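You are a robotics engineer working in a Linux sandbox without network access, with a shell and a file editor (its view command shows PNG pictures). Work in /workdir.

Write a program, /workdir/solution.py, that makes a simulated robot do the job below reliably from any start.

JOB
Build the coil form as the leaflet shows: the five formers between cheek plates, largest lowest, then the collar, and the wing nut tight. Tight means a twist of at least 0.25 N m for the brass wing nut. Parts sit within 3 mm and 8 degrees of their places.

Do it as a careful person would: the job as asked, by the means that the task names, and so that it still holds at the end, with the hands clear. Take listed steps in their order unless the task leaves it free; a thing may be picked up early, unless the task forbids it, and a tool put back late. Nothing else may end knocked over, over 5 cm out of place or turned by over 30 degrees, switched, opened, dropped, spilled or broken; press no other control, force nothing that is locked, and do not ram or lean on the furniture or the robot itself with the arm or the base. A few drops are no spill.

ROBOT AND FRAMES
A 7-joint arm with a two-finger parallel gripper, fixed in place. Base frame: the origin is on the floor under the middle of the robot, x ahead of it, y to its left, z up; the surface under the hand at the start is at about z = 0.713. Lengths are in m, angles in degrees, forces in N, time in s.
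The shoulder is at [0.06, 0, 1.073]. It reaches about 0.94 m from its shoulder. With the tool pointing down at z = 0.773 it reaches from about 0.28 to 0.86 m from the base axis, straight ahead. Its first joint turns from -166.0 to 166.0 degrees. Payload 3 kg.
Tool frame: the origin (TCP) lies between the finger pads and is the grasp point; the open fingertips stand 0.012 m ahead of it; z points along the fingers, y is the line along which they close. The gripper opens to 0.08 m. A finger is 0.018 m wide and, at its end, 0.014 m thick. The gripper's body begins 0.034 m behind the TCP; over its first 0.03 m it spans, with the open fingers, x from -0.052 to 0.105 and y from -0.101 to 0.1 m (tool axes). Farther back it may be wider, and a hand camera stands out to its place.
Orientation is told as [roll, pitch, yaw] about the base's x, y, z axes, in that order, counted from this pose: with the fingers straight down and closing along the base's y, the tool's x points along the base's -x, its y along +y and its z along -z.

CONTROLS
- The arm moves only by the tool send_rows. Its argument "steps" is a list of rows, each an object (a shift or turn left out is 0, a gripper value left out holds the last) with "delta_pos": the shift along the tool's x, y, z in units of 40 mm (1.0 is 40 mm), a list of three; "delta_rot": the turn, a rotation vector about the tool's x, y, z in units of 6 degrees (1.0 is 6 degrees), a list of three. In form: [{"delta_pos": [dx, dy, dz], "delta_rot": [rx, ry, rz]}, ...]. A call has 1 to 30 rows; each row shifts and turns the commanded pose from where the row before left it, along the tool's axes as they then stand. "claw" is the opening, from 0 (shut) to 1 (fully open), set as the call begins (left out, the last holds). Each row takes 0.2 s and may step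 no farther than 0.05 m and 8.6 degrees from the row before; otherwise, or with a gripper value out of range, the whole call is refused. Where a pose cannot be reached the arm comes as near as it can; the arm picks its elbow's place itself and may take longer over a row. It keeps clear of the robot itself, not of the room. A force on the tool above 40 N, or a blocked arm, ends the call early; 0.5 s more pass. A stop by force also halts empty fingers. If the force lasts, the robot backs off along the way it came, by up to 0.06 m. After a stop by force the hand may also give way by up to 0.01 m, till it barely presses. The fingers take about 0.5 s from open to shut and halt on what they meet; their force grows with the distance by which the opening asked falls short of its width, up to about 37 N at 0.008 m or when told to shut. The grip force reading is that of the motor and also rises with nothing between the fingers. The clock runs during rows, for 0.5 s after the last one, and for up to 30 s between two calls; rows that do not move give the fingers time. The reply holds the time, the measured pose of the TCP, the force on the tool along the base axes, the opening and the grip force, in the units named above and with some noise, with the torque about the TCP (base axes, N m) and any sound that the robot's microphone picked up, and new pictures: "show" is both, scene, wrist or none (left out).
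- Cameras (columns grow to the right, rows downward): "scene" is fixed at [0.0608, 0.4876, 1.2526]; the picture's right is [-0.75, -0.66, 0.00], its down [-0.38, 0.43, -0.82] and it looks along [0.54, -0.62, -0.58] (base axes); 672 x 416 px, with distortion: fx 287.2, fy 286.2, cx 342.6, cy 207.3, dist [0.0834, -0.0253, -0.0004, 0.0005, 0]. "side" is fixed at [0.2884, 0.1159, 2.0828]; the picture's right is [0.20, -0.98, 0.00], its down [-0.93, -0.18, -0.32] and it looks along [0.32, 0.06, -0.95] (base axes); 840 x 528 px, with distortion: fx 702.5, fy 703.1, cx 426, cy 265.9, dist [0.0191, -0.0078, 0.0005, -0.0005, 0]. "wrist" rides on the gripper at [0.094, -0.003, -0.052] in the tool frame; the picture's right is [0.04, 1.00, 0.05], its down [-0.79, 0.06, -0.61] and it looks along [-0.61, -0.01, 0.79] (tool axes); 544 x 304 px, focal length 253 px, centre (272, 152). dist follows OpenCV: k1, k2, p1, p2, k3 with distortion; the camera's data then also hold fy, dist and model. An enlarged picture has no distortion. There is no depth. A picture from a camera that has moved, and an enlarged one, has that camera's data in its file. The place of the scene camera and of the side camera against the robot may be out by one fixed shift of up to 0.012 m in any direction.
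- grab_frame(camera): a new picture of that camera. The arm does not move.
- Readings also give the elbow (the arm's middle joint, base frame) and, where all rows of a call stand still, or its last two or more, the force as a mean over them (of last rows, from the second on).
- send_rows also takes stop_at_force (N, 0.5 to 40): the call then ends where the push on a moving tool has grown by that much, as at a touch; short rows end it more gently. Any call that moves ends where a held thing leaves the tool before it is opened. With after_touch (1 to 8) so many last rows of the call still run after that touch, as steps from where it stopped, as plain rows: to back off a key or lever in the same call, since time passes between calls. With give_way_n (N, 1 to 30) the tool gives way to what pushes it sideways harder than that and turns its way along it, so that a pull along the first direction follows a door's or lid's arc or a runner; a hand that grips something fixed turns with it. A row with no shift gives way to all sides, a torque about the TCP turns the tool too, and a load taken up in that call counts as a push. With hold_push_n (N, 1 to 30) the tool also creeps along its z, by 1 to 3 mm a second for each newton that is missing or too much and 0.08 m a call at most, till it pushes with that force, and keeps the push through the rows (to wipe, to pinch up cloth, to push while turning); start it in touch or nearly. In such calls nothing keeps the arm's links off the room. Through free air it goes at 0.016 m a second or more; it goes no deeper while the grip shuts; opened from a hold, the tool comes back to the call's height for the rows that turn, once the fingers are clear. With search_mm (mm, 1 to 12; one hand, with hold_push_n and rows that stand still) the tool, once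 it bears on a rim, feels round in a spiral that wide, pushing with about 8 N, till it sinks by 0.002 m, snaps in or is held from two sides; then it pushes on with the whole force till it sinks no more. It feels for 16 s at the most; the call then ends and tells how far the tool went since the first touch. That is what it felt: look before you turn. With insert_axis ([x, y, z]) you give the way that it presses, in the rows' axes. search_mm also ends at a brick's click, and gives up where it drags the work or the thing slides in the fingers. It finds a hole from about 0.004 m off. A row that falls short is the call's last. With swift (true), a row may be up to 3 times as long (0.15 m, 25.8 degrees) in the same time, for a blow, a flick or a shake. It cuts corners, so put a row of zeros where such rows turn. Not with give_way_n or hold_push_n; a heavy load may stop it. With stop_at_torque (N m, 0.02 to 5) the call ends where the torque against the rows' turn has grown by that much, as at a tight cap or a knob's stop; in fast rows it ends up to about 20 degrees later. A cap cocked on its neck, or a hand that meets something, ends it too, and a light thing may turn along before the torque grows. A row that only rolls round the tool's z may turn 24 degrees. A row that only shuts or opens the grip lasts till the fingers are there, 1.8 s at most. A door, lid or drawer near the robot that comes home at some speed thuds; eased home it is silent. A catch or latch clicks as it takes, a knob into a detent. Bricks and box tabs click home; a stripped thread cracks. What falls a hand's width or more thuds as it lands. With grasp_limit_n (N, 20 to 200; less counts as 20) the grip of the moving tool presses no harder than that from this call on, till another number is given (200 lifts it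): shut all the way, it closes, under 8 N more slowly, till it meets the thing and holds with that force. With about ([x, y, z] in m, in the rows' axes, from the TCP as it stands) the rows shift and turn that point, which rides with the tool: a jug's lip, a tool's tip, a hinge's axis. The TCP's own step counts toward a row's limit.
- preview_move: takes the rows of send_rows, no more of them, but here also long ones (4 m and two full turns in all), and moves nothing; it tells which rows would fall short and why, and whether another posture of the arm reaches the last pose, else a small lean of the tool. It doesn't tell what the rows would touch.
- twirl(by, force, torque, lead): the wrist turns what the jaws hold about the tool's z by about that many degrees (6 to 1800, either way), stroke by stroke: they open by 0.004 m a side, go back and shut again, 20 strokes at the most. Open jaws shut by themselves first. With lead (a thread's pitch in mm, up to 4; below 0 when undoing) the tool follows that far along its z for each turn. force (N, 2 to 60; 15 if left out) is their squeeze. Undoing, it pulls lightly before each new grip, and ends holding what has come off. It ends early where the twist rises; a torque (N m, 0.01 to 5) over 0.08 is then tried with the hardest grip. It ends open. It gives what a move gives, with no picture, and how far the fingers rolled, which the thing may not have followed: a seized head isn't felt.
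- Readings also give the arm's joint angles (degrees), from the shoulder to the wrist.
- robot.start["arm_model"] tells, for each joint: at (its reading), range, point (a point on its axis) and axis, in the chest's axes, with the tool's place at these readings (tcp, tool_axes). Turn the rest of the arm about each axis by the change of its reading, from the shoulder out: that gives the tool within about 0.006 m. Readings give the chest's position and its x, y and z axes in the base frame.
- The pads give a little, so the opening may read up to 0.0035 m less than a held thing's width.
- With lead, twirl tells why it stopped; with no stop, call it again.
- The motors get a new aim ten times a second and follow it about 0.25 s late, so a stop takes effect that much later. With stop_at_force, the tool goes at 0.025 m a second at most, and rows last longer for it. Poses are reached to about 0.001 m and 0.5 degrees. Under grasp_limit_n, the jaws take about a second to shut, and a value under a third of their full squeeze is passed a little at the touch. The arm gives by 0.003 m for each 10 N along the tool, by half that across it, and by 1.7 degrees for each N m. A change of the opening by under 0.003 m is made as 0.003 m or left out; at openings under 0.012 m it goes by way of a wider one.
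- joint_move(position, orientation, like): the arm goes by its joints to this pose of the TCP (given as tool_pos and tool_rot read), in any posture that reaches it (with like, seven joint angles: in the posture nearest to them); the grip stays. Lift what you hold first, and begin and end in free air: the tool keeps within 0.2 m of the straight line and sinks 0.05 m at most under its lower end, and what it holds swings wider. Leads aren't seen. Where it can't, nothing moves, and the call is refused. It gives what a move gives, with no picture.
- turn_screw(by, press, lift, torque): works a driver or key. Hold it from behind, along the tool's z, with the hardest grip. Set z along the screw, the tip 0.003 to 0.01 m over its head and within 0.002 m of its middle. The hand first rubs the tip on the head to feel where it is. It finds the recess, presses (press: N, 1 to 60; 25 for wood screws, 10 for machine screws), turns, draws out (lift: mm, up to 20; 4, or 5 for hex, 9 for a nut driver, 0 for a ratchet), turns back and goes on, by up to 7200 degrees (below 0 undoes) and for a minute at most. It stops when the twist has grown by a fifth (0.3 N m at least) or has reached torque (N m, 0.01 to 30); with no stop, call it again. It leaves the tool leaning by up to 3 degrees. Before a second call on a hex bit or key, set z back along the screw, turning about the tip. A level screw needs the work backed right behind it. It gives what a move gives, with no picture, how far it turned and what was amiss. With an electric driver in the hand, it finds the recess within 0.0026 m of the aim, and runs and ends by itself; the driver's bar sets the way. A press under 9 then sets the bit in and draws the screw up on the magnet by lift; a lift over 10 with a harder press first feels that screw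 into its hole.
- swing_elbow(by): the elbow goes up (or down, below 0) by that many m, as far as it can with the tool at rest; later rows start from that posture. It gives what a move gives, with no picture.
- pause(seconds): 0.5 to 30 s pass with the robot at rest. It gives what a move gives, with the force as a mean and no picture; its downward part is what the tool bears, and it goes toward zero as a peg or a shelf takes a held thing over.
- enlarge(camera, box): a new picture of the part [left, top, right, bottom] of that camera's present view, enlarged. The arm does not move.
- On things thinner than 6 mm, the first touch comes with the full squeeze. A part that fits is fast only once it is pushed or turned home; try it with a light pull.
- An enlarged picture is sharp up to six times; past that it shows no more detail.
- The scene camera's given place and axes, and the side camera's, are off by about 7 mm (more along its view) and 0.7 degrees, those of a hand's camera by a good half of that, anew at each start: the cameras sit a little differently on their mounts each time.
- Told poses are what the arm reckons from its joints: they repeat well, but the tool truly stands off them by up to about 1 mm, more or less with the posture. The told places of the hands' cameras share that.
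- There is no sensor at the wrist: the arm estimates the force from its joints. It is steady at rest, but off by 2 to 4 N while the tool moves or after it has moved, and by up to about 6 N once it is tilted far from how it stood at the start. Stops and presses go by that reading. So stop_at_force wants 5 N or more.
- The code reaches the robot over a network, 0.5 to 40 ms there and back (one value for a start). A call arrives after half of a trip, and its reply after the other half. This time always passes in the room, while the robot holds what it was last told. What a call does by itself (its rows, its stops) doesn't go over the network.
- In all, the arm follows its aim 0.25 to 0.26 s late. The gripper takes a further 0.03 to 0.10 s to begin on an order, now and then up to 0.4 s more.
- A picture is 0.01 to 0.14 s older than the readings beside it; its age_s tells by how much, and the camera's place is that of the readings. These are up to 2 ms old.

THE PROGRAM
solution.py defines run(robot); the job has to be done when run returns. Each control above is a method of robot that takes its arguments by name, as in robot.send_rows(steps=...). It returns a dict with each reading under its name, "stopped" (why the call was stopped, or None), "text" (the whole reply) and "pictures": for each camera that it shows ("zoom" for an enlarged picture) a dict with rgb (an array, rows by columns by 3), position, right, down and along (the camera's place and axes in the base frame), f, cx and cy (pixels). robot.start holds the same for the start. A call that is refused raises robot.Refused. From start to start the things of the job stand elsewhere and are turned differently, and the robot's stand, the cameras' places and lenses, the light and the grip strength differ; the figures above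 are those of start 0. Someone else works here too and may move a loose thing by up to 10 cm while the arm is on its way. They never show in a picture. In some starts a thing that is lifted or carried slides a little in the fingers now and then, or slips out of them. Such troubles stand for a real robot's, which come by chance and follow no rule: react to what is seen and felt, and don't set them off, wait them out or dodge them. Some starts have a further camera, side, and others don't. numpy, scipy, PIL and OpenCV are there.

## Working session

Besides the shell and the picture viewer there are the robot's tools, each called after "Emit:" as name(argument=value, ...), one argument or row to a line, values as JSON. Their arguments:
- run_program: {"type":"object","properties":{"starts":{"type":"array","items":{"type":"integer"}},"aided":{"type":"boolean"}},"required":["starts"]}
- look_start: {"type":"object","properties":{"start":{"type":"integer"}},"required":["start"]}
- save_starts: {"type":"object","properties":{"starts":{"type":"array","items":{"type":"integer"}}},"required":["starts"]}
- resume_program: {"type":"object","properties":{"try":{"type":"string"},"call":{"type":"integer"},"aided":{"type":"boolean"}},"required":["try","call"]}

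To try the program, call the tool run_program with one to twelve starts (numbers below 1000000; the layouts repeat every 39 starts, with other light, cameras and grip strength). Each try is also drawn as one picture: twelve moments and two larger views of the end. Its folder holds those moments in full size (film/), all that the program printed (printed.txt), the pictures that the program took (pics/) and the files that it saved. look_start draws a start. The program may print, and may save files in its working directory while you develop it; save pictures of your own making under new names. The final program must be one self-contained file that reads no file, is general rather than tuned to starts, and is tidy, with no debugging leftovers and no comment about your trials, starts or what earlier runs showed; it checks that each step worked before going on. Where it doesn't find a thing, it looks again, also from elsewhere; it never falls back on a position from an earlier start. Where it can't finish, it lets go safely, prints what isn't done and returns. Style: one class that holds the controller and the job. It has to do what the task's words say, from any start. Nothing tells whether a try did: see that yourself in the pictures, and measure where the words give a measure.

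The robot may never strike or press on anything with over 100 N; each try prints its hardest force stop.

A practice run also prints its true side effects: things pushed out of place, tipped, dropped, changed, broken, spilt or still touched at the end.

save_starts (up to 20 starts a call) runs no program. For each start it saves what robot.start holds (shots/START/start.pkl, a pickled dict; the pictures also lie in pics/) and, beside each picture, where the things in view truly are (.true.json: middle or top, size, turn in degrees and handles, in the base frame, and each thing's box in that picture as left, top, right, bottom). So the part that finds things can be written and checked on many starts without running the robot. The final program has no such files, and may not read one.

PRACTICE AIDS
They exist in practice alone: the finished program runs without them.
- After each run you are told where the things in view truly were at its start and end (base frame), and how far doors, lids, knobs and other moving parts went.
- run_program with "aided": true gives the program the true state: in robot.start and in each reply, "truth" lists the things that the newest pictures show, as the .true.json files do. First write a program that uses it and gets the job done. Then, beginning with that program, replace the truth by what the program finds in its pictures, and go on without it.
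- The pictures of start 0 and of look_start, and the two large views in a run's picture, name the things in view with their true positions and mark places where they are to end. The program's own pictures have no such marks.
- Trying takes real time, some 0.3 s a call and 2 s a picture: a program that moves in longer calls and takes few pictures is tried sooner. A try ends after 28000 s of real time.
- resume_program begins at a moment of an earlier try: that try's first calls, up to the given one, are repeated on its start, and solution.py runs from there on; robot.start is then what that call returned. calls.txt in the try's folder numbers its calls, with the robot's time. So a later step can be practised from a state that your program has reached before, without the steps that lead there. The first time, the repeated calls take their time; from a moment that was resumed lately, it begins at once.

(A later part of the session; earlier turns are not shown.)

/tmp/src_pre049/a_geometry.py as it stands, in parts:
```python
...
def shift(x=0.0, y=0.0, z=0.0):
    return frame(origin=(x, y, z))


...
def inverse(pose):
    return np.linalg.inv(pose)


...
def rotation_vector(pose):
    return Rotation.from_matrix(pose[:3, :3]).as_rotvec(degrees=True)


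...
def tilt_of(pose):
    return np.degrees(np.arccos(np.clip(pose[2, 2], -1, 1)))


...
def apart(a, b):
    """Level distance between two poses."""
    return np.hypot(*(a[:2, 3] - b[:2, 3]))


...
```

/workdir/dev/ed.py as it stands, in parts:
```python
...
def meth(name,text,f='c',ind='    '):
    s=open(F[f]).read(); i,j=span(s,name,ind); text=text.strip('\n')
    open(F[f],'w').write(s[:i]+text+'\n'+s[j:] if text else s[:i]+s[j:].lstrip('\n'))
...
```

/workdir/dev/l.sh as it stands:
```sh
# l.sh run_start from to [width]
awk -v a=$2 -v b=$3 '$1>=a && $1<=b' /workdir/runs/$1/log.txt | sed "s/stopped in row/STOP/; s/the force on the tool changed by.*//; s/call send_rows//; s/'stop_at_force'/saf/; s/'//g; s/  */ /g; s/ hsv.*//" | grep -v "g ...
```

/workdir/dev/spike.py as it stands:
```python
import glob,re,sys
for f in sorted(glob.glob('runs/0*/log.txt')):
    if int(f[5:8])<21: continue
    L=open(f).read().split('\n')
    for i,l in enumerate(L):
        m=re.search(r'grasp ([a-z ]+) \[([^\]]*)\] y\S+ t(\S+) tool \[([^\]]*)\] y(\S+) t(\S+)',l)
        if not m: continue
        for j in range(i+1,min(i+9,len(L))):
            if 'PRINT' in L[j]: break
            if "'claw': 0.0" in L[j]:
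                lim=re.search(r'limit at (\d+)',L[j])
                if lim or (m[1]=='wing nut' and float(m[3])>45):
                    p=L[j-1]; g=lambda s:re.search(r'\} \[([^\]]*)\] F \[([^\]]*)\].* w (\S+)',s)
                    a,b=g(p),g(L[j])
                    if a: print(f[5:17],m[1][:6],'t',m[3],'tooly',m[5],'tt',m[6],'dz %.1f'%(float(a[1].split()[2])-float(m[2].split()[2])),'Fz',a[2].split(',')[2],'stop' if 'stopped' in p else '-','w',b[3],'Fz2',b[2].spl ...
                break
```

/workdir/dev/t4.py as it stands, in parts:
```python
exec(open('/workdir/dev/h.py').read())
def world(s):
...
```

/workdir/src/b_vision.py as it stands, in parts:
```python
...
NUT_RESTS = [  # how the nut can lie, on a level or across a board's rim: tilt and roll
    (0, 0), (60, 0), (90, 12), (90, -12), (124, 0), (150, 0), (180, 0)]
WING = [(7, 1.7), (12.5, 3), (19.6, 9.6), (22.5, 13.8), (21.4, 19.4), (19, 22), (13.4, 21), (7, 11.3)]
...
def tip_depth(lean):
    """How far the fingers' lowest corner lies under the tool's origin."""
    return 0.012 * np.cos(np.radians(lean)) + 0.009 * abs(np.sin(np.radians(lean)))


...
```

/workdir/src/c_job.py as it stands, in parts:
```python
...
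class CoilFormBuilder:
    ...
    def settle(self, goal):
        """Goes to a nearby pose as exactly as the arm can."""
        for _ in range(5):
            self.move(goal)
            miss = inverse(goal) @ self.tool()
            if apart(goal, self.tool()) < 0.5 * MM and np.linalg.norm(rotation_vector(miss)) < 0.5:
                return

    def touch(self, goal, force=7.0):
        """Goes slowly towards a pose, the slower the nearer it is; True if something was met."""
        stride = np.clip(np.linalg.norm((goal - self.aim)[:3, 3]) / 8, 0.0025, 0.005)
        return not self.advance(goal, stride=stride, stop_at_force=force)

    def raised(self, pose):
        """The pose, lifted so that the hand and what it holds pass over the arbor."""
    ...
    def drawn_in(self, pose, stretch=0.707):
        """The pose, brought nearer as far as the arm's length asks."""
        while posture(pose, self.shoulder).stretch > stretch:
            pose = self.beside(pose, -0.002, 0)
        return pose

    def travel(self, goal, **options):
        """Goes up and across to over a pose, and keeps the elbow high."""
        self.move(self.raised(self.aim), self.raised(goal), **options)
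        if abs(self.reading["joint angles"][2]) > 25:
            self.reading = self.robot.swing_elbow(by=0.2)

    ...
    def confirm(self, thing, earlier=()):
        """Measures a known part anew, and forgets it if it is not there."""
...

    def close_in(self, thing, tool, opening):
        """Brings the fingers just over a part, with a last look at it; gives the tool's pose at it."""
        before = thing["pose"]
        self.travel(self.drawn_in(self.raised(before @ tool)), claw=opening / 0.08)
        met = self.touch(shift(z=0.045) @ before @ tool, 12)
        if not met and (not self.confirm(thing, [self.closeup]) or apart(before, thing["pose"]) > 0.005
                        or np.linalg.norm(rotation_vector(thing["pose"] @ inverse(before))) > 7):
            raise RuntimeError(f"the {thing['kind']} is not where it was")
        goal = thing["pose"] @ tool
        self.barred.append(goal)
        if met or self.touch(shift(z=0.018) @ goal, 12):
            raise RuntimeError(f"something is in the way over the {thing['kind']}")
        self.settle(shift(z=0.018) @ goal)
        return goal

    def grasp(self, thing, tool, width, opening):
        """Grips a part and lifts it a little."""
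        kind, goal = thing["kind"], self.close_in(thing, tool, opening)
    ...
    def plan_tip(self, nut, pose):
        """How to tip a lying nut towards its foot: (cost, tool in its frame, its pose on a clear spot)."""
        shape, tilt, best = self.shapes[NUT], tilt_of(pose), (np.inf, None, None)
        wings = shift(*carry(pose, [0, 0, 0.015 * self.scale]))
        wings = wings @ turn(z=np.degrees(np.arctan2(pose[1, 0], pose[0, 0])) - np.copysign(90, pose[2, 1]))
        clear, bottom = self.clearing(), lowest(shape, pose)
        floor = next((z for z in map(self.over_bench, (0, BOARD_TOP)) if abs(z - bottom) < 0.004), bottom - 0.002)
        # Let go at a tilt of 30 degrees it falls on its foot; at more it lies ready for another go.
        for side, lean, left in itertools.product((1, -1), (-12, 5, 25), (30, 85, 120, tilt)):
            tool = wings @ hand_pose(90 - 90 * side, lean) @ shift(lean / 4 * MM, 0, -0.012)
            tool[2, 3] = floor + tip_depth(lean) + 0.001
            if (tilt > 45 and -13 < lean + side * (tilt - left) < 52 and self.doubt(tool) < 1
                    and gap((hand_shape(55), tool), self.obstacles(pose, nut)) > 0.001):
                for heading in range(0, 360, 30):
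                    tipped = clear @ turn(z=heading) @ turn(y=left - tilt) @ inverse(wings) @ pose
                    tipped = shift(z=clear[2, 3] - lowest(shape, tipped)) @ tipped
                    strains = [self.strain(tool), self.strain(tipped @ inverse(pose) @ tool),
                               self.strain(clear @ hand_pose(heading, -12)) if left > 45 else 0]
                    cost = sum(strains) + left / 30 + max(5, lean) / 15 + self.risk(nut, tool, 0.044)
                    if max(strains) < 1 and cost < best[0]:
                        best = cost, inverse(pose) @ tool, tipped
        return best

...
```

Emit:
run_program(
  starts=[433,434,438,441,442,444,448,454,460,461,463,457],
  aided=true,
)

```text
start 433: the program ran to its end; ended at 1073 s after 683 calls; force stops 0; side effects: none; picture: runs/055_start433/film.png
truly, at the start (base frame, m): former arbor middle [0.524, 0.469, 0.777], turned -129.0 degrees; brown cheek plate middle [0.188, 0.669, 0.721], turned 139.0 degrees; red coil former middle [0.664, 0.32, 0.717], turned 157.0 degrees; brown cheek plate middle [0.252, 0.618, 0.721], turned 158.0 degrees; yellow coil former middle [0.753, 0.333, 0.717], turned 108.0 degrees; brown cheek plate middle [0.324, 0.566, 0.721], turned -43.0 degrees; green coil former middle [0.686, 0.416, 0.717], turned 88.0 degrees; brown cheek plate middle [0.268, 0.77, 0.721], turned 159.0 degrees; blue coil former middle [0.662, 0.229, 0.717], turned 108.0 degrees; brown cheek plate middle [0.338, 0.727, 0.721], turned -15.0 degrees; white coil former middle [0.608, 0.378, 0.717], turned 122.0 degrees; brown cheek plate middle [0.404, 0.675, 0.721], turned -36.0 degrees; clamp collar middle [0.581, 0.273, 0.715], turned -134.0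 degrees; brass wing nut middle [0.609, 0.2, 0.719], turned -103.0 degrees; former board middle [0.678, 0.319, 0.705], turned -48.0 degrees
truly, at the end (base frame, m): former arbor middle [0.524, 0.469, 0.777], turned -129.0 degrees; brown cheek plate middle [0.524, 0.469, 0.772], turned -129.0 degrees; red coil former middle [0.524, 0.469, 0.743], turned -130.0 degrees; brown cheek plate middle [0.524, 0.469, 0.791], turned 51.0 degrees; yellow coil former middle [0.524, 0.469, 0.763], turned -130.0 degrees; brown cheek plate middle [0.524, 0.469, 0.734], turned -129.0 degrees; green coil former middle [0.524, 0.47, 0.782], turned -129.0 degrees; brown cheek plate middle [0.524, 0.469, 0.753], turned -130.0 degrees; blue coil former middle [0.524, 0.469, 0.801], turned 51.0 degrees; brown cheek plate middle [0.524, 0.469, 0.811], turned 50.0 degrees; white coil former middle [0.524, 0.469, 0.82], turned 50.0 degrees; brown cheek plate middle [0.524, 0.47, 0.83], turned 49.0 degrees; clamp collar middle [0.524, 0.47, 0.838], turned -25.0 degrees; brass wing nut middle [0.524, 0.469, 0.855], turned -40.0 degrees; former board middle [0.677, 0.319, 0.705], turned -48.0 degrees; cheek board middle [0.296, 0.672, 0.71], turned -37.0 degrees
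The coil form is built and the wing nut is tight.

start 434: the program ran to its end; ended at 961 s after 661 calls; force stops 0; side effects: none; picture: runs/055_start434/film.png
truly, at the start (base frame, m): former arbor middle [0.373, 0.488, 0.775], turned -11.0 degrees; brown cheek plate middle [0.048, 0.661, 0.726], turned -72.0 degrees; red coil former middle [0.506, 0.228, 0.721], turned -118.0 degrees; brown cheek plate middle [0.095, 0.589, 0.726], turned 115.0 degrees; yellow coil former middle [0.602, 0.249, 0.721], turned -109.0 degrees; brown cheek plate middle [0.155, 0.526, 0.726], turned -33.0 degrees; green coil former middle [0.506, 0.345, 0.721], turned 99.0 degrees; brown cheek plate middle [0.15, 0.743, 0.726], turned -27.0 degrees; blue coil former middle [0.539, 0.124, 0.721], turned -69.0 degrees; brown cheek plate middle [0.207, 0.678, 0.726], turned -52.0 degrees; white coil former middle [0.431, 0.216, 0.721], turned -2.0 degrees; brown cheek plate middle [0.256, 0.608, 0.726], turned 119.0 degrees; clamp collar middle [0.399, 0.178, 0.719], turned 106.0 degrees; brass wing nut middle [0.455, 0.127, 0.723], turned -86.0 degrees; former board middle [0.52, 0.218, 0.71], turned -36.0 degrees; coil form leaflet middle [0.656, 0.55, 0.831], turned -52.0 degrees
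truly, at the end (base frame, m): former arbor middle [0.373, 0.488, 0.775], turned -11.0 degrees; brown cheek plate middle [0.373, 0.488, 0.736], turned 169.0 degrees; red coil former middle [0.373, 0.488, 0.745], turned -11.0 degrees; brown cheek plate middle [0.373, 0.488, 0.753], turned -11.0 degrees; yellow coil former middle [0.373, 0.487, 0.762], turned -11.0 degrees; brown cheek plate middle [0.373, 0.487, 0.771], turned -11.0 degrees; green coil former middle [0.373, 0.488, 0.78], turned 168.0 degrees; brown cheek plate middle [0.373, 0.488, 0.806], turned 169.0 degrees; blue coil former middle [0.373, 0.488, 0.798], turned -11.0 degrees; brown cheek plate middle [0.373, 0.488, 0.824], turned 169.0 degrees; white coil former middle [0.373, 0.488, 0.815], turned -11.0 degrees; brown cheek plate middle [0.373, 0.488, 0.789], turned 168.0 degrees; clamp collar middle [0.373, 0.488, 0.832], turned 155.0 degrees; brass wing nut middle [0.373, 0.488, 0.847], turned -80.0 degrees; coil form leaflet middle [0.656, 0.55, 0.831], turned -52.0 degrees; former board middle [0.52, 0.218, 0.71], turned -36.0 degrees
The coil form is built and the wing nut is tight.

start 438: the program ran to its end; ended at 1109 s after 727 calls; force stops 0; side effects: none; picture: runs/055_start438/film.png
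truly, at the start (base frame, m): former arbor middle [0.35, 0.504, 0.791], turned -75.0 degrees; brown cheek plate middle [0.074, 0.747, 0.738], turned -67.0 degrees; red coil former middle [0.541, 0.326, 0.735], turned -22.0 degrees; brown cheek plate middle [0.124, 0.672, 0.738], turned 134.0 degrees; yellow coil former middle [0.656, 0.305, 0.735], turned -144.0 degrees; brown cheek plate middle [0.168, 0.598, 0.738], turned -30.0 degrees; green coil former middle [0.542, 0.419, 0.735], turned -75.0 degrees; brown cheek plate middle [0.2, 0.814, 0.738], turned -83.0 degrees; blue coil former middle [0.59, 0.251, 0.735], turned -148.0 degrees; brown cheek plate middle [0.245, 0.741, 0.738], turned -72.0 degrees; white coil former middle [0.478, 0.349, 0.735], turned 35.0 degrees; brown cheek plate middle [0.29, 0.672, 0.738], turned 97.0 degrees; clamp collar middle [0.464, 0.258, 0.733], turned 137.0 degrees; brass wing nut middle [0.478, 0.224, 0.737], turned -8.0 degrees
truly, at the end (base frame, m): former arbor middle [0.35, 0.504, 0.791], turned -75.0 degrees; brown cheek plate middle [0.35, 0.504, 0.751], turned 105.0 degrees; red coil former middle [0.35, 0.504, 0.76], turned -75.0 degrees; brown cheek plate middle [0.35, 0.504, 0.769], turned -75.0 degrees; yellow coil former middle [0.35, 0.504, 0.778], turned -75.0 degrees; brown cheek plate middle [0.35, 0.504, 0.787], turned -75.0 degrees; green coil former middle [0.35, 0.504, 0.796], turned -74.0 degrees; brown cheek plate middle [0.35, 0.504, 0.842], turned 104.0 degrees; blue coil former middle [0.35, 0.504, 0.815], turned -75.0 degrees; brown cheek plate middle [0.35, 0.504, 0.824], turned 104.0 degrees; white coil former middle [0.35, 0.504, 0.833], turned 104.0 degrees; brown cheek plate middle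 [0.35, 0.504, 0.805], turned -75.0 degrees; clamp collar middle [0.35, 0.504, 0.85], turned 121.0 degrees; brass wing nut middle [0.35, 0.504, 0.866], turned -94.0 degrees; former board middle [0.564, 0.325, 0.724], turned -40.0 degrees; cheek board middle [0.18, 0.706, 0.728], turned -59.0 degrees
The coil form is built and the wing nut is tight.

start 441: the program ran to its end; ended at 1063 s after 721 calls; force stops 0; side effects: none; picture: runs/055_start441/film.png
truly, at the start (base frame, m): former arbor middle [0.552, 0.551, 0.788], turned -147.0 degrees; brown cheek plate middle [0.172, 0.678, 0.738], turned 138.0 degrees; red coil former middle [0.786, 0.39, 0.733], turned -178.0 degrees; brown cheek plate middle [0.252, 0.629, 0.738], turned 149.0 degrees; yellow coil former middle [0.652, 0.354, 0.733], turned 77.0 degrees; brown cheek plate middle [0.336, 0.581, 0.738], turned 149.0 degrees; green coil former middle [0.682, 0.479, 0.733], turned -17.0 degrees; brown cheek plate middle [0.238, 0.785, 0.738], turned -45.0 degrees; blue coil former middle [0.692, 0.296, 0.733], turned 115.0 degrees; brown cheek plate middle [0.323, 0.736, 0.738], turned 161.0 degrees; white coil former middle [0.617, 0.407, 0.733], turned 130.0 degrees; brown cheek plate middle [0.404, 0.689, 0.738], turned -44.0 degrees; clamp collar middle [0.55, 0.376, 0.732], turned -144.0 degrees; brass wing nut middle [0.631, 0.273, 0.735], turned -151.0 degrees; cheek board middle [0.287, 0.68, 0.726], turned -31.0 degrees
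truly, at the end (base frame, m): former arbor middle [0.552, 0.551, 0.788], turned -147.0 degrees; brown cheek plate middle [0.552, 0.551, 0.802], turned -147.0 degrees; red coil former middle [0.552, 0.551, 0.757], turned -146.0 degrees; brown cheek plate middle [0.552, 0.551, 0.784], turned 34.0 degrees; yellow coil former middle [0.552, 0.551, 0.775], turned -146.0 degrees; brown cheek plate middle [0.552, 0.551, 0.766], turned 33.0 degrees; green coil former middle [0.552, 0.551, 0.793], turned 33.0 degrees; brown cheek plate middle [0.552, 0.551, 0.748], turned 33.0 degrees; blue coil former middle [0.552, 0.551, 0.811], turned -147.0 degrees; brown cheek plate middle [0.552, 0.551, 0.82], turned 33.0 degrees; white coil former middle [0.552, 0.551, 0.829], turned 33.0 degrees; brown cheek plate middle [0.552, 0.551, 0.838], turned -147.0 degrees; clamp collar middle [0.552, 0.551, 0.846], turned -19.0 degrees; brass wing nut middle [0.552, 0.551, 0.861], turned -42.0 degrees; former board middle [0.681, 0.38, 0.722], turned -56.0 degrees; cheek board middle [0.287, 0.68, 0.726], turned -31.0 degrees
Trying again: the cheek plate slipped.
The coil form is built and the wing nut is tight.

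start 442: the program ran to its end; ended at 955 s after 654 calls; force stops 0; side effects: none; picture: runs/055_start442/film.png
truly, at the start (base frame, m): former arbor middle [0.507, 0.522, 0.779], turned -57.0 degrees; brown cheek plate middle [0.219, 0.736, 0.728], turned 107.0 degrees; red coil former middle [0.655, 0.33, 0.722], turned 44.0 degrees; brown cheek plate middle [0.259, 0.664, 0.728], turned -57.0 degrees; yellow coil former middle [0.771, 0.357, 0.722], turned 3.0 degrees; brown cheek plate middle [0.294, 0.591, 0.728], turned -68.0 degrees; green coil former middle [0.631, 0.444, 0.722], turned -127.0 degrees; brown cheek plate middle [0.322, 0.798, 0.728], turned 109.0 degrees; blue coil former middle [0.718, 0.25, 0.722], turned 150.0 degrees; brown cheek plate middle [0.361, 0.727, 0.728], turned 127.0 degrees; white coil former middle [0.56, 0.353, 0.722], turned 18.0 degrees; brown cheek plate middle [0.402, 0.651, 0.728], turned 127.0 degrees; clamp collar middle [0.539, 0.301, 0.721], turned 73.0 degrees; brass wing nut middle [0.631, 0.241, 0.724], turned 178.0 degrees
truly, at the end (base frame, m): former arbor middle [0.507, 0.522, 0.779], turned -57.0 degrees; brown cheek plate middle [0.507, 0.523, 0.757], turned -57.0 degrees; red coil former middle [0.507, 0.522, 0.748], turned 123.0 degrees; brown cheek plate middle [0.508, 0.522, 0.793], turned -56.0 degrees; yellow coil former middle [0.507, 0.522, 0.766], turned 123.0 degrees; brown cheek plate middle [0.508, 0.523, 0.811], turned -57.0 degrees; green coil former middle [0.508, 0.522, 0.784], turned -56.0 degrees; brown cheek plate middle [0.508, 0.522, 0.829], turned 123.0 degrees; blue coil former middle [0.508, 0.522, 0.802], turned 124.0 degrees; brown cheek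 plate middle [0.508, 0.522, 0.738], turned -57.0 degrees; white coil former middle [0.508, 0.523, 0.82], turned 122.0 degrees; brown cheek plate middle [0.508, 0.522, 0.775], turned -57.0 degrees; clamp collar middle [0.508, 0.523, 0.837], turned 165.0 degrees; brass wing nut middle [0.507, 0.522, 0.853], turned -132.0 degrees; cheek board middle [0.31, 0.692, 0.716], turned -61.0 degrees; former board middle [0.665, 0.347, 0.711], turned -32.0 degrees
Trying again: the fingers did not close on the wing nut.
The coil form is built and the wing nut is tight.

start 444: the program ran to its end; ended at 931 s after 651 calls; force stops 0; side effects: none; picture: runs/055_start444/film.png
truly, at the start (base frame, m): former arbor middle [0.496, 0.498, 0.772], turned -161.0 degrees; brown cheek plate middle [0.199, 0.674, 0.723], turned 137.0 degrees; red coil former middle [0.611, 0.261, 0.718], turned 119.0 degrees; brown cheek plate middle [0.259, 0.607, 0.723], turned 163.0 degrees; yellow coil former middle [0.757, 0.276, 0.718], turned -99.0 degrees; brown cheek plate middle [0.318, 0.547, 0.723], turned 126.0 degrees; green coil former middle [0.664, 0.391, 0.718], turned 124.0 degrees; brown cheek plate middle [0.313, 0.775, 0.723], turned -66.0 degrees; blue coil former middle [0.636, 0.211, 0.718], turned 142.0 degrees; brown cheek plate middle [0.37, 0.712, 0.723], turned 133.0 degrees; white coil former middle [0.601, 0.336, 0.718], turned 174.0 degrees; brown cheek plate middle [0.424, 0.641, 0.723], turned 135.0 degrees; clamp collar middle [0.555, 0.286, 0.717], turned 174.0 degrees; brass wing nut middle [0.581, 0.201, 0.72], turned -140.0 degrees; cheek board middle [0.315, 0.66, 0.712], turned -48.0 degrees
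truly, at the end (base frame, m): former arbor middle [0.496, 0.498, 0.772], turned -161.0 degrees; brown cheek plate middle [0.496, 0.498, 0.785], turned -161.0 degrees; red coil former middle [0.496, 0.498, 0.741], turned 19.0 degrees; brown cheek plate middle [0.496, 0.498, 0.75], turned -161.0 degrees; yellow coil former middle [0.496, 0.498, 0.759], turned -161.0 degrees; brown cheek plate middle [0.496, 0.498, 0.733], turned -161.0 degrees; green coil former middle [0.496, 0.498, 0.776], turned 19.0 degrees; brown cheek plate middle [0.496, 0.498, 0.768], turned -161.0 degrees; blue coil former middle [0.497, 0.498, 0.794], turned -161.0 degrees; brown cheek plate middle [0.496, 0.498, 0.803], turned 19.0 degrees; white coil former middle [0.496, 0.498, 0.811], turned -162.0 degrees; brown cheek plate middle [0.496, 0.498, 0.82], turned -163.0 degrees; clamp collar middle [0.496, 0.498, 0.828], turned -78.0 degrees; brass wing nut middle [0.496, 0.498, 0.843], turned 124.0 degrees; cheek board middle [0.315, 0.66, 0.712], turned -48.0 degrees; former board middle [0.659, 0.3, 0.707], turned -56.0 degrees
The coil form is built and the wing nut is tight.

start 448: the program ran to its end; ended at 1018 s after 691 calls; force stops 0; side effects: none; picture: runs/055_start448/film.png
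truly, at the start (base frame, m): former arbor middle [0.425, 0.489, 0.782], turned 141.0 degrees; brown cheek plate middle [0.129, 0.646, 0.732], turned 132.0 degrees; red coil former middle [0.616, 0.276, 0.726], turned -26.0 degrees; brown cheek plate middle [0.201, 0.597, 0.732], turned 146.0 degrees; yellow coil former middle [0.738, 0.356, 0.726], turned 38.0 degrees; brown cheek plate middle [0.275, 0.542, 0.732], turned -49.0 degrees; green coil former middle [0.616, 0.396, 0.726], turned -91.0 degrees; brown cheek plate middle [0.204, 0.761, 0.732], turned -53.0 degrees; blue coil former middle [0.707, 0.218, 0.726], turned -21.0 degrees; brown cheek plate middle [0.278, 0.708, 0.732], turned -37.0 degrees; white coil former middle [0.544, 0.33, 0.726], turned 166.0 degrees; brown cheek plate middle [0.351, 0.653, 0.732], turned -33.0 degrees; clamp collar middle [0.554, 0.212, 0.725], turned -118.0 degrees; brass wing nut middle [0.592, 0.191, 0.728], turned 44.0 degrees
truly, at the end (base frame, m): former arbor middle [0.425, 0.489, 0.782], turned 141.0 degrees; brown cheek plate middle [0.425, 0.49, 0.741], turned 141.0 degrees; red coil former middle [0.425, 0.489, 0.751], turned -39.0 degrees; brown cheek plate middle [0.425, 0.489, 0.796], turned 141.0 degrees; yellow coil former middle [0.425, 0.489, 0.769], turned -39.0 degrees; brown cheek plate middle [0.425, 0.489, 0.778], turned -39.0 degrees; green coil former middle [0.425, 0.489, 0.787], turned -40.0 degrees; brown cheek plate middle [0.425, 0.489, 0.76], turned 141.0 degrees; blue coil former middle [0.425, 0.489, 0.805], turned -37.0 degrees; brown cheek plate middle [0.425, 0.489, 0.814], turned 141.0 degrees; white coil former middle [0.425, 0.489, 0.823], turned 141.0 degrees; brown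 cheek plate middle [0.425, 0.489, 0.832], turned 140.0 degrees; clamp collar middle [0.425, 0.489, 0.84], turned -69.0 degrees; brass wing nut middle [0.425, 0.489, 0.855], turned -114.0 degrees; cheek board middle [0.236, 0.65, 0.72], turned -35.0 degrees; former board middle [0.639, 0.301, 0.715], turned -27.0 degrees
Trying again: the green former is not where it was.
The coil form is built and the wing nut is tight.

start 454: the program ran to its end; ended at 946 s after 642 calls; force stops 0; side effects: none; picture: runs/055_start454/film.png
truly, at the start (base frame, m): former arbor middle [0.698, 0.264, 0.779], turned 161.0 degrees; brown cheek plate middle [0.375, 0.448, 0.725], turned -28.0 degrees; red coil former middle [0.924, 0.031, 0.72], turned -84.0 degrees; brown cheek plate middle [0.452, 0.393, 0.725], turned -21.0 degrees; yellow coil former middle [0.79, 0.051, 0.72], turned 117.0 degrees; brown cheek plate middle [0.527, 0.342, 0.725], turned -21.0 degrees; green coil former middle [0.829, 0.145, 0.72], turned -142.0 degrees; brown cheek plate middle [0.442, 0.56, 0.725], turned -25.0 degrees; blue coil former middle [0.827, -0.001, 0.72], turned 127.0 degrees; brown cheek plate middle [0.517, 0.508, 0.725], turned -23.0 degrees; white coil former middle [0.715, 0.102, 0.72], turned -134.0 degrees; brown cheek plate middle [0.599, 0.451, 0.725], turned -45.0 degrees; clamp collar middle [0.693, 0.009, 0.719], turned -78.0 degrees; brass wing nut middle [0.728, -0.066, 0.722], turned -143.0 degrees; cheek board middle [0.485, 0.452, 0.713], turned -33.0 degrees
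truly, at the end (base frame, m): former arbor middle [0.699, 0.264, 0.779], turned 161.0 degrees; brown cheek plate middle [0.699, 0.264, 0.756], turned -19.0 degrees; red coil former middle [0.698, 0.265, 0.746], turned -19.0 degrees; brown cheek plate middle [0.699, 0.264, 0.775], turned -19.0 degrees; yellow coil former middle [0.698, 0.264, 0.765], turned 160.0 degrees; brown cheek plate middle [0.699, 0.264, 0.737], turned -19.0 degrees; green coil former middle [0.699, 0.264, 0.784], turned 161.0 degrees; brown cheek plate middle [0.699, 0.265, 0.813], turned -19.0 degrees; blue coil former middle [0.699, 0.264, 0.804], turned 161.0 degrees; brown cheek plate middle [0.699, 0.264, 0.794], turned -19.0 degrees; white coil former middle [0.699, 0.265, 0.823], turned -20.0 degrees; brown cheek plate middle [0.698, 0.264, 0.832], turned -20.0 degrees; clamp collar middle [0.699, 0.264, 0.84], turned 22.0 degrees; brass wing nut middle [0.699, 0.264, 0.857], turned 156.0 degrees; cheek board middle [0.485, 0.452, 0.713], turned -33.0 degrees; coil form leaflet middle [0.948, 0.365, 0.834], turned -54.0 degrees
The coil form is built and the wing nut is tight.

start 460: the program ran to its end; ended at 909 s after 636 calls; force stops 0; side effects: none; picture: runs/055_start460/film.png
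truly, at the start (base frame, m): former arbor middle [0.449, 0.472, 0.771], turned 131.0 degrees; brown cheek plate middle [0.11, 0.672, 0.722], turned 162.0 degrees; red coil former middle [0.743, 0.258, 0.718], turned -6.0 degrees; brown cheek plate middle [0.17, 0.608, 0.722], turned 140.0 degrees; yellow coil former middle [0.58, 0.253, 0.718], turned -110.0 degrees; brown cheek plate middle [0.216, 0.546, 0.722], turned -40.0 degrees; green coil former middle [0.622, 0.41, 0.718], turned 137.0 degrees; brown cheek plate middle [0.218, 0.763, 0.722], turned 119.0 degrees; blue coil former middle [0.628, 0.167, 0.718], turned -19.0 degrees; brown cheek plate middle [0.265, 0.695, 0.722], turned 108.0 degrees; white coil former middle [0.527, 0.327, 0.718], turned -45.0 degrees; brown cheek plate middle [0.326, 0.634, 0.722], turned 128.0 degrees; clamp collar middle [0.485, 0.241, 0.716], turned -121.0 degrees; brass wing nut middle [0.566, 0.203, 0.72], turned -26.0 degrees; cheek board middle [0.217, 0.653, 0.711], turned -51.0 degrees
truly, at the end (base frame, m): former arbor middle [0.449, 0.472, 0.771], turned 131.0 degrees; brown cheek plate middle [0.45, 0.472, 0.785], turned 131.0 degrees; red coil former middle [0.449, 0.472, 0.741], turned 131.0 degrees; brown cheek plate middle [0.449, 0.472, 0.732], turned 131.0 degrees; yellow coil former middle [0.449, 0.472, 0.759], turned -49.0 degrees; brown cheek plate middle [0.449, 0.472, 0.767], turned -49.0 degrees; green coil former middle [0.449, 0.472, 0.776], turned 131.0 degrees; brown cheek plate middle [0.449, 0.472, 0.75], turned -48.0 degrees; blue coil former middle [0.449, 0.472, 0.793], turned -49.0 degrees; brown cheek plate middle [0.449, 0.472, 0.802], turned -48.0 degrees; white coil former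 middle [0.449, 0.472, 0.811], turned -49.0 degrees; brown cheek plate middle [0.45, 0.472, 0.82], turned 131.0 degrees; clamp collar middle [0.449, 0.472, 0.827], turned -110.0 degrees; brass wing nut middle [0.449, 0.472, 0.842], turned 10.0 degrees; former board middle [0.618, 0.267, 0.707], turned -47.0 degrees; coil form leaflet middle [0.717, 0.617, 0.826], turned -50.0 degrees
The coil form is built and the wing nut is tight.

start 461: the program ran to its end; ended at 998 s after 692 calls; force stops 0; side effects: none; picture: runs/055_start461/film.png
truly, at the start (base frame, m): former arbor middle [0.604, 0.322, 0.779], turned 85.0 degrees; brown cheek plate middle [0.239, 0.404, 0.721], turned 161.0 degrees; red coil former middle [0.682, 0.093, 0.718], turned -149.0 degrees; brown cheek plate middle [0.317, 0.373, 0.721], turned -26.0 degrees; yellow coil former middle [0.839, 0.086, 0.718], turned 135.0 degrees; brown cheek plate middle [0.396, 0.334, 0.721], turned -42.0 degrees; green coil former middle [0.734, 0.193, 0.718], turned 115.0 degrees; brown cheek plate middle [0.298, 0.526, 0.721], turned 151.0 degrees; blue coil former middle [0.719, -0.015, 0.718], turned 108.0 degrees; brown cheek plate middle [0.373, 0.495, 0.721], turned 139.0 degrees; white coil former middle [0.619, 0.149, 0.718], turned 116.0 degrees; brown cheek plate middle [0.445, 0.455, 0.721], turned -40.0 degrees; clamp collar middle [0.601, 0.071, 0.716], turned 43.0 degrees; brass wing nut middle [0.621, 0.011, 0.72], turned -50.0 degrees; cheek board middle [0.347, 0.432, 0.709], turned -25.0 degrees; former board middle [0.706, 0.096, 0.706], turned -56.0 degrees
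truly, at the end (base frame, m): former arbor middle [0.604, 0.322, 0.779], turned 85.0 degrees; brown cheek plate middle [0.604, 0.322, 0.775], turned 85.0 degrees; red coil former middle [0.604, 0.322, 0.745], turned -95.0 degrees; brown cheek plate middle [0.604, 0.322, 0.755], turned -95.0 degrees; yellow coil former middle [0.603, 0.321, 0.765], turned -95.0 degrees; brown cheek plate middle [0.604, 0.322, 0.735], turned -95.0 degrees; green coil former middle [0.604, 0.321, 0.785], turned 85.0 degrees; brown cheek plate middle [0.604, 0.322, 0.795], turned 85.0 degrees; blue coil former middle [0.603, 0.322, 0.805], turned 86.0 degrees; brown cheek plate middle [0.604, 0.322, 0.835], turned 83.0 degrees; white coil former middle [0.604, 0.322, 0.825], turned 84.0 degrees; brown cheek plate middle [0.604, 0.321, 0.815], turned -96.0 degrees; clamp collar middle [0.604, 0.321, 0.843], turned 96.0 degrees; brass wing nut middle [0.604, 0.322, 0.86], turned 165.0 degrees; coil form leaflet middle [0.827, 0.436, 0.828], turned -43.0 degrees; former board middle [0.706, 0.096, 0.706], turned -56.0 degrees
Trying again: the cheek plate did not go over the post.
Trying again: the white former is not where it was.
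The coil form is built and the wing nut is tight.

start 463: the program ran to its end; ended at 1112 s after 737 calls; force stops 1, the hardest at 40 N; side effects: none; picture: runs/055_start463/film.png
truly, at the start (base frame, m): former arbor middle [0.798, 0.004, 0.788], turned -98.0 degrees; brown cheek plate middle [0.648, 0.409, 0.734], turned 85.0 degrees; red coil former middle [0.668, -0.198, 0.728], turned -123.0 degrees; brown cheek plate middle [0.654, 0.32, 0.734], turned -71.0 degrees; yellow coil former middle [0.799, -0.264, 0.728], turned -16.0 degrees; brown cheek plate middle [0.651, 0.221, 0.734], turned 81.0 degrees; green coil former middle [0.822, -0.151, 0.728], turned 66.0 degrees; brown cheek plate middle [0.781, 0.412, 0.734], turned 110.0 degrees; blue coil former middle [0.704, -0.288, 0.728], turned 87.0 degrees; brown cheek plate middle [0.784, 0.317, 0.734], turned 90.0 degrees; white coil former middle [0.719, -0.128, 0.728], turned -29.0 degrees; brown cheek plate middle [0.777, 0.226, 0.734], turned -103.0 degrees; clamp collar middle [0.623, -0.13, 0.727], turned -176.0 degrees; brass wing nut middle [0.6, -0.267, 0.73], turned -58.0 degrees; former board middle [0.732, -0.204, 0.717], turned -90.0 degrees
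truly, at the end (base frame, m): former arbor middle [0.798, 0.004, 0.788], turned -98.0 degrees; brown cheek plate middle [0.797, 0.004, 0.746], turned 82.0 degrees; red coil former middle [0.798, 0.004, 0.755], turned 81.0 degrees; brown cheek plate middle [0.798, 0.004, 0.784], turned 80.0 degrees; yellow coil former middle [0.797, 0.004, 0.774], turned 82.0 degrees; brown cheek plate middle [0.798, 0.004, 0.803], turned -100.0 degrees; green coil former middle [0.798, 0.004, 0.793], turned 82.0 degrees; brown cheek plate middle [0.798, 0.004, 0.841], turned 81.0 degrees; blue coil former middle [0.798, 0.004, 0.812], turned -99.0 degrees; brown cheek plate middle [0.797, 0.004, 0.765], turned 83.0 degrees; white coil former middle [0.798, 0.004, 0.831], turned 81.0 degrees; brown cheek plate middle [0.798, 0.004, 0.822], turned -98.0 degrees; clamp collar middle [0.798, 0.004, 0.849], turned -35.0 degrees; brass wing nut middle [0.798, 0.004, 0.866], turned -147.0 degrees; former board middle [0.735, -0.204, 0.717], turned -90.0 degrees; coil form leaflet middle [1.057, -0.042, 0.841], turned -96.0 degrees
Trying again: the fingers did not close on the wing nut.
Trying again: the wing nut is not where it was.
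Trying again: the fingers did not close on the wing nut.
The coil form is built and the wing nut is tight.

start 457: the program ran to its end; ended at 919 s after 597 calls; force stops 0; side effects: none; picture: runs/055_start457/film.png
truly, at the start (base frame, m): former arbor middle [0.524, 0.519, 0.781], turned 41.0 degrees; brown cheek plate middle [0.153, 0.741, 0.725], turned 164.0 degrees; red coil former middle [0.748, 0.294, 0.72], turned 117.0 degrees; brown cheek plate middle [0.218, 0.682, 0.725], turned 137.0 degrees; yellow coil former middle [0.647, 0.336, 0.72], turned -94.0 degrees; brown cheek plate middle [0.265, 0.626, 0.725], turned 142.0 degrees; green coil former middle [0.71, 0.422, 0.72], turned 122.0 degrees; brown cheek plate middle [0.255, 0.837, 0.725], turned -30.0 degrees; blue coil former middle [0.675, 0.223, 0.72], turned -34.0 degrees; brown cheek plate middle [0.313, 0.778, 0.725], turned 136.0 degrees; white coil former middle [0.591, 0.41, 0.72], turned 88.0 degrees; brown cheek plate middle [0.373, 0.722, 0.725], turned 138.0 degrees; clamp collar middle [0.582, 0.299, 0.719], turned -9.0 degrees; brass wing nut middle [0.589, 0.226, 0.724], turned -73.0 degrees; cheek board middle [0.262, 0.732, 0.714], turned -45.0 degrees
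truly, at the end (base frame, m): former arbor middle [0.524, 0.519, 0.781], turned 41.0 degrees; brown cheek plate middle [0.524, 0.519, 0.757], turned 40.0 degrees; red coil former middle [0.524, 0.519, 0.747], turned 43.0 degrees; brown cheek plate middle [0.524, 0.519, 0.834], turned 40.0 degrees; yellow coil former middle [0.524, 0.519, 0.767], turned 40.0 degrees; brown cheek plate middle [0.524, 0.519, 0.815], turned 40.0 degrees; green coil former middle [0.524, 0.518, 0.786], turned 40.0 degrees; brown cheek plate middle [0.524, 0.519, 0.776], turned -139.0 degrees; blue coil former middle [0.524, 0.519, 0.805], turned 41.0 degrees; brown cheek plate middle [0.524, 0.519, 0.796], turned 41.0 degrees; white coil former middle [0.523, 0.519, 0.824], turned -140.0 degrees; brown cheek plate middle [0.524, 0.519, 0.738], turned 38.0 degrees; clamp collar middle [0.524, 0.519, 0.842], turned 60.0 degrees; brass wing nut middle [0.524, 0.519, 0.859], turned 43.0 degrees; former board middle [0.666, 0.334, 0.709], turned -60.0 degrees; coil form leaflet middle [0.79, 0.655, 0.836], turned -49.0 degrees
The coil form is built and the wing nut is tight.
```

```bash
cd /workdir && rm -rf /tmp/src_run055 && cp -r src /tmp/src_run055; python dev/spike.py | grep "^055" | cut -c10-130; grep -i "leant\|limit at\|crack\|thud" runs/055_*/log.txt | grep -v PRINT | sed 's/runs.055_start//; s/(the readings.*//; s/call send_rows//' | cut -c1-200; for s in 442 463; do echo "-- $s"; n=$(grep "grasp wing" runs/055_start$s/log.txt | head -1 | cut -d' ' -f1); m=$(grep "grasp wing" runs/055_start$s/log.txt | tail -1 | cut -d' ' -f1); sh dev/l.sh 055_start$s $n $m 140 | grep "grasp\|claw\|PRINT\|saf: 7\|confirm"; done; for d in runs/055_*; do grep " twist " $d/log.txt | tail -1 | awk '{printf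 "%s(h%s) ",$4,$6}'; done
```

```text
433 wing n t 90.0 tooly 78.0 tt 102.0 dz 5.2 Fz  0.4 - w 0.0437 Fz2  -0.4 
434 wing n t 90.0 tooly 78.0 tt 102.0 dz 6.4 Fz  -0.1 - w 0.0406 Fz2  0.0 
438 wing n t 94.6 tooly 82.6 tt 80.4 dz 5.9 Fz  1.4 - w 0.0421 Fz2  2.1 
438 wing n t 94.3 tooly 82.5 tt 97.7 dz 5.7 Fz  1.8 - w 0.0421 Fz2  0.4 
438 wing n t 91.5 tooly 91.3 tt 100.5 dz 7.9 Fz  1.8 - w 0.0426 Fz2  1.7 
441 wing n t 88.6 tooly 80.8 tt 103.4 dz 8.0 Fz  0.7 - w 0.0415 Fz2  0.6 
442 wing n t 90.0 tooly -74.6 tt 95.0 dz 7.1 Fz  -0.9 - w 0.0191 Fz2  15.7 
444 wing n t 90.0 tooly 78.0 tt 102.0 dz 6.9 Fz  -1.3 - w 0.0403 Fz2  -1.1 
448 wing n t 90.2 tooly 100.9 tt 101.8 dz 6.6 Fz  0.3 - w 0.0416 Fz2  0.3 
454 wing n t 90.0 tooly 102.0 tt 102.0 dz 6.5 Fz  0.1 - w 0.0437 Fz2  0.1 
460 wing n t 88.9 tooly 101.9 tt 103.1 dz 6.5 Fz  0.2 - w 0.0399 Fz2  0.2 
461 wing n t 90.8 tooly 101.3 tt 101.2 dz 5.3 Fz  1.3 - w 0.0456 Fz2  0.2 
463 wing n t 90.2 tooly 107.8 tt 101.8 dz 10.1 Fz  1.7 - w 0.0 Fz2  0.4 
463 wing n t 124.0 tooly 90.0 tt 51.0 dz -0.5 Fz  0.7 - w 0.0445 Fz2  0.8 
463 wing n t 88.9 tooly 70.9 tt 103.1 dz 6.0 Fz  2.5 - w 0.0 Fz2  6.2 40 N row 1
441/log.txt:415 550    {} [405.9 606.8 897.5] F [-0.6, 2.9, -0.5] Tz -0.01 w 0.0 q7 -108.8 heard: thud | stopped in row 15: the held thing left the tool; the commanded pose is now the measured one
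463/log.txt:588 842    {'claw': 0.0} [ 745.2 -210.4  744.6] F [-0.7, -1.4, 6.2] Tz 0.21 w 0.0 q7 -114.1 stopped in row 1: the force on the tool passed its limit at 40 N 
-- 442
493 661 fit 102 confirm wing 0.81 d [-0.4 -0.1 -1.9] [-0. -3.4 -2.1] share 0.60
493 661 grasp wing nut [627.6 232.2 723.5] y88.2 t90.0 tool [-1.9 6.7 14.2] y-74.6 t95.0 open 13.0 fall 0 [555.8 8.3 31.4 -57. ]
496 670 fit 103 confirm wing 0.72 d [-0.2 0. 0.5] [-0.8 -2.5 0.7] share 1.00
501 678 {saf: 7.0} [627.3 246.5 730.6] F [-0.3, -0.8, -0.9] Tz -0.09 w 0.0555 q7 -61.9 
502 680 {claw: 0.0} [630.1 248.6 740.5] F [-0.7, 0.1, 15.7] Tz -0.22 w 0.0191 q7 -62.4 
503 681 PRINT Trying again: the fingers did not close on the wing nut.
508 687 fit 104 confirm wing 0.28 d [ 3. -9.4 0. ] [ 0. 0. 12.2] 
521 698 fit 106 confirm wing 0.74 d [ 0.1 -0.2 -0. ] [-0. 0. -0.2] share 1.00
522 698 fit 107 confirm wing 0.72 d [-0. -0.1 -0. ] [0. 0. 0.1] share 1.00
524 700 fit 108 confirm wing 0.74 d [-0.2 0.2 0. ] [ 0. -0. 0.4] share 1.00
524 700 grasp wing nut [640.5 241.1 716.6] y43.8 t0.0 tool [ 0. 0. 14.5] y-0.0 t180.0 open 12.0 fall 0 [557.2 0.3 28.8 -21. ]
-- 463
507 705 fit 109 confirm wing 0.77 d [-0.4 0.2 1.2] [-0. -0. -0.3] share 0.96
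507 705 grasp wing nut [ 612. -266.4 728.5] y-148.6 t90.2 tool [-2.4 7.4 14.7] y107.8 t101.8 open 13.0 fall 0 [523.1 30.5 20.6 -87. ]
510 715 fit 110 confirm wing 0.77 d [-0.1 0.7 1.7] [-0. -0. -0.6] share 0.99
516 724 {saf: 7.0} [ 599. -273.4 738.6] F [0.1, -0.1, 1.7] Tz 0.24 w 0.0571 q7 -83.6 
517 726 {claw: 0.0} [ 599.2 -273.7 738.5] F [-0.6, 1.5, 0.4] Tz 0.02 w 0.0 q7 -84.6 
518 727 PRINT Trying again: the fingers did not close on the wing nut.
523 733 fit 111 confirm wing 0.13 d [12.2 -4.9 0. ] [ -0. -0. -12.7] 
536 744 fit 113 confirm wing 0.83 d [-0.3 0.1 -0. ] [ 0. 0. -0.3] share 1.00
538 746 fit 114 confirm wing 0.82 d [ 0.4 0.2 -0. ] [-0. -0. -0.9] share 1.00
538 746 grasp wing nut [ 634.3 -252.5 735.8] y2.6 t124.0 tool [-0. 6.7 10.9] y90.0 t51.0 open 13.0 fall 0 [557. 8.5 32. 57. ]
541 756 fit 115 confirm wing 0.87 d [-0.3 -0.3 -0. ] [ 0. -0. -0.2] share 0.98
545 762 {saf: 7.0} [ 634. -240.1 735.3] F [-1.3, 0.7, 0.7] Tz 0.08 w 0.0578 q7 44.6 
546 764 {claw: 0.0} [ 633.7 -240. 735.3] F [-1.3, 0.6, 0.8] Tz 0.02 w 0.0445 q7 44.2 
569 803 fit 117 confirm wing 0.83 d [ 0. 0. -0.] [-0. -0. 0.2] share 1.00
571 804 fit 118 confirm wing 0.83 d [0.1 0.1 0. ] [ 0. -0. -1.3] share 1.00
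571 804 grasp wing nut [ 742.2 -194.5 730.5] y89.2 t90.0 tool [ 1.2 5.5 14.7] y78.0 t102.0 open 13.0 fall 0 [ 652.3 15.3 49.1 -119. ]
574 815 fit 119 confirm wing 0.81 d [ 0.3 0.4 -0.1] [-1.1 -7.1 1.1] share 1.00
574 815 PRINT Trying again: the wing nut is not where it was.
579 823 fit 120 confirm wing 0.82 d [-0.2 -0.5 -0. ] [-0. 0. -0.] share 1.00
581 824 fit 121 confirm wing 0.83 d [-0.3 0.4 -0. ] [-0. 0. 0.5] share 1.00
581 824 grasp wing nut [ 742. -194.3 730.5] y87.7 t88.9 tool [ 1.8 5.1 14.8] y70.9 t103.1 open 13.0 fall 0 [ 653.7 15.3 49.7 -121. ]
584 835 fit 122 confirm wing 0.79 d [ 0.7 0.1 -0. ] [-0. 0. -0.6] share 1.00
587 841 {saf: 7.0} [ 742.7 -208.5 736.5] F [-1.5, 0.5, 2.5] Tz 0.17 w 0.0571 q7 -114.2 
588 842 {claw: 0.0} [ 745.2 -210.4 744.6] F [-0.7, -1.4, 6.2] Tz 0.21 w 0.0 q7 -114.1 STOP 1: the force on the tool passed its limit at 40 N
589 844 PRINT Trying again: the fingers did not close on the wing nut.
594 851 fit 123 confirm wing 0.25 d [-13. -8.4 -1. ] [-12.5 -1.7 18.2] 
607 861 fit 125 confirm wing 0.77 d [ 0. 0.3 -0. ] [ 0. -0. 0.] share 1.00
609 863 fit 126 confirm wing 0.73 d [-0.1 0.5 -0. ] [ 0. -0. -0.2] share 1.00
609 863 grasp wing nut [ 740.4 -172.9 721.3] y102.7 t0.0 tool [ 0. 0. 14.5] y-180.0 t180.0 open 12.0 fall 0 [627.6 0. 39.5 63. ]
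0.84(h-0.6) 0.54(h-0.7) 0.60(h-0.7) 0.78(h-1.3) 0.46(h-0.5) 0.47(h-0.7) 0.48(h-0.6) 0.50(h-1.0) 0.49(h-0.6) 0.51(h-0.4) 0.67(h-0.3) 0.70(h0.7) 
```

```bash
cd /workdir && cat > /tmp/e1.py <<'E'
import sys; sys.path.insert(0,'/workdir/dev'); from ed import *
meth('close_in','''    def close_in(self, thing, tool, opening):
        """Brings the fingers just over a part, with a last look at it; gives the tool's pose at it."""
        before, planned = thing["pose"], thing["pose"] @ tool
        self.travel(self.drawn_in(self.raised(planned)), claw=opening / 0.08)
        met = self.touch(shift(z=0.045) @ planned, 12)
        if not met and (not self.confirm(thing, [self.closeup]) or apart(before, thing["pose"]) > 0.005
                        or np.linalg.norm(rotation_vector(thing["pose"] @ inverse(before))) > 7):
            raise RuntimeError(f"the {thing['kind']} is not where it was")
        goal = thing["pose"] @ tool
        if tilt_of(before) > 45:  # then the hand's height and lean go by what the part lies on
            goal = shift(*(goal - planned)[:2, 3]) @ planned
        self.barred.append(goal)
        if met or self.touch(shift(z=0.018) @ goal, 12):
            raise RuntimeError(f"something is in the way over the {thing['kind']}")
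        self.settle(shift(z=0.018) @ goal)
        return goal
''')
rep('c','''tool[2, 3] = floor + tip_depth(lean) + 0.001''','''tool[2, 3] = floor + tip_depth(lean) + 0.0006''')
rep('b','(90, 12), (90, -12)','(90, 14), (90, -14)')
E
python /tmp/e1.py && sh dev/mk.sh dev/wrap.py dev/xres.py && diff /tmp/src_run055/c_job.py src/c_job.py; cat dev/xres.py; ls runs/055_start463/ov/st*.pkl | sed 's/.*st//' | sort -n | tail -5 | tr '\n' ' '; ls runs/055_start442/ov/st*.pkl | sed 's/.*st//' | sort -n | tail -3 | tr '\n' ' '; sh dev/l.sh 055_start438 500 600 140 | grep "grasp\|saf: 6\|PRINT"
```

```text
557,559c557,559
<         before = thing["pose"]
<         self.travel(self.drawn_in(self.raised(before @ tool)), claw=opening / 0.08)
<         met = self.touch(shift(z=0.045) @ before @ tool, 12)
---
>         before, planned = thing["pose"], thing["pose"] @ tool
>         self.travel(self.drawn_in(self.raised(planned)), claw=opening / 0.08)
>         met = self.touch(shift(z=0.045) @ planned, 12)
563a564,565
>         if tilt_of(before) > 45:  # then the hand's height and lean go by what the part lies on
>             goal = shift(*(goal - planned)[:2, 3]) @ planned
746c748
<             tool[2, 3] = floor + tip_depth(lean) + 0.001
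---
>             tool[2, 3] = floor + tip_depth(lean) + 0.0006

ATTEMPTS=5
def run(robot):
    import glob
    def near(f):
        d=os.path.dirname(os.path.dirname(f)); c=os.path.basename(f)[2:-4]
        t=[l.split()[1] for l in open(d+'/log.txt') if l.startswith(c+' ')]
        return abs(float(t[0])-robot.start['time_s'])<1.1 and np.linalg.norm(pickle.load(open(f,'rb'))['aim'][:3,3]-robot.start['tool_pos'])<.002 if t else False
    f=sorted(f for f in glob.glob("/workdir/runs/0[2-9]*/ov/st*.pkl")+glob.glob("/workdir/runs/1*/ov/st*.pkl") if near(f))[0]; log(f)
    b=resume(robot,f); CALLS[0]+=int(os.path.basename(f)[2:-4]); b.barred=[]
    try:
        b.persist(b.add,len(b.stack))
        b.overlook(b.arbor)
    except Exception: log(traceback.format_exc()); _print('CRASH')
    log('END',len(b.stack))
460.pkl 501.pkl 520.pkl 576.pkl 591.pkl 455.pkl 488.pkl 505.pkl 505 683 grasp wing nut [477.5 234.9 737.3] y114.6 t94.6 tool [ 0.8 5.9 14.3] y82.6 t80.4 open 13.0 fall 0 [412.8 14.4 16.8 -41. ]
520 718 {saf: 6} [562.9 329.9 743.5] F [1.5, -1.3, 5.2] Tz 0.05 w 0.0421 q7 -76.8 
541 739 grasp wing nut [556. 342.8 737.3] y150.4 t94.3 tool [ 0.9 6.7 13.6] y82.5 t97.7 open 13.0 fall 0 [ 533.4 26. 29.1 -111. ]
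552 772 {saf: 6} [560. 331.1 743.5] F [-1.0, -0.2, 1.9] Tz 0.15 w 0.0421 q7 -146.9 
571 794 grasp wing nut [547.7 332.7 736.3] y-48.1 t91.5 tool [-0.2 7. 13.9] y91.3 t100.5 open 13.0 fall 0 [ 564.2 9.8 42.9 -157. ]
584 835 {saf: 6} [565.4 324.6 747.5] F [-2.9, 3.5, 3.8] Tz 0.22 w 0.0426 q7 31.7 
```

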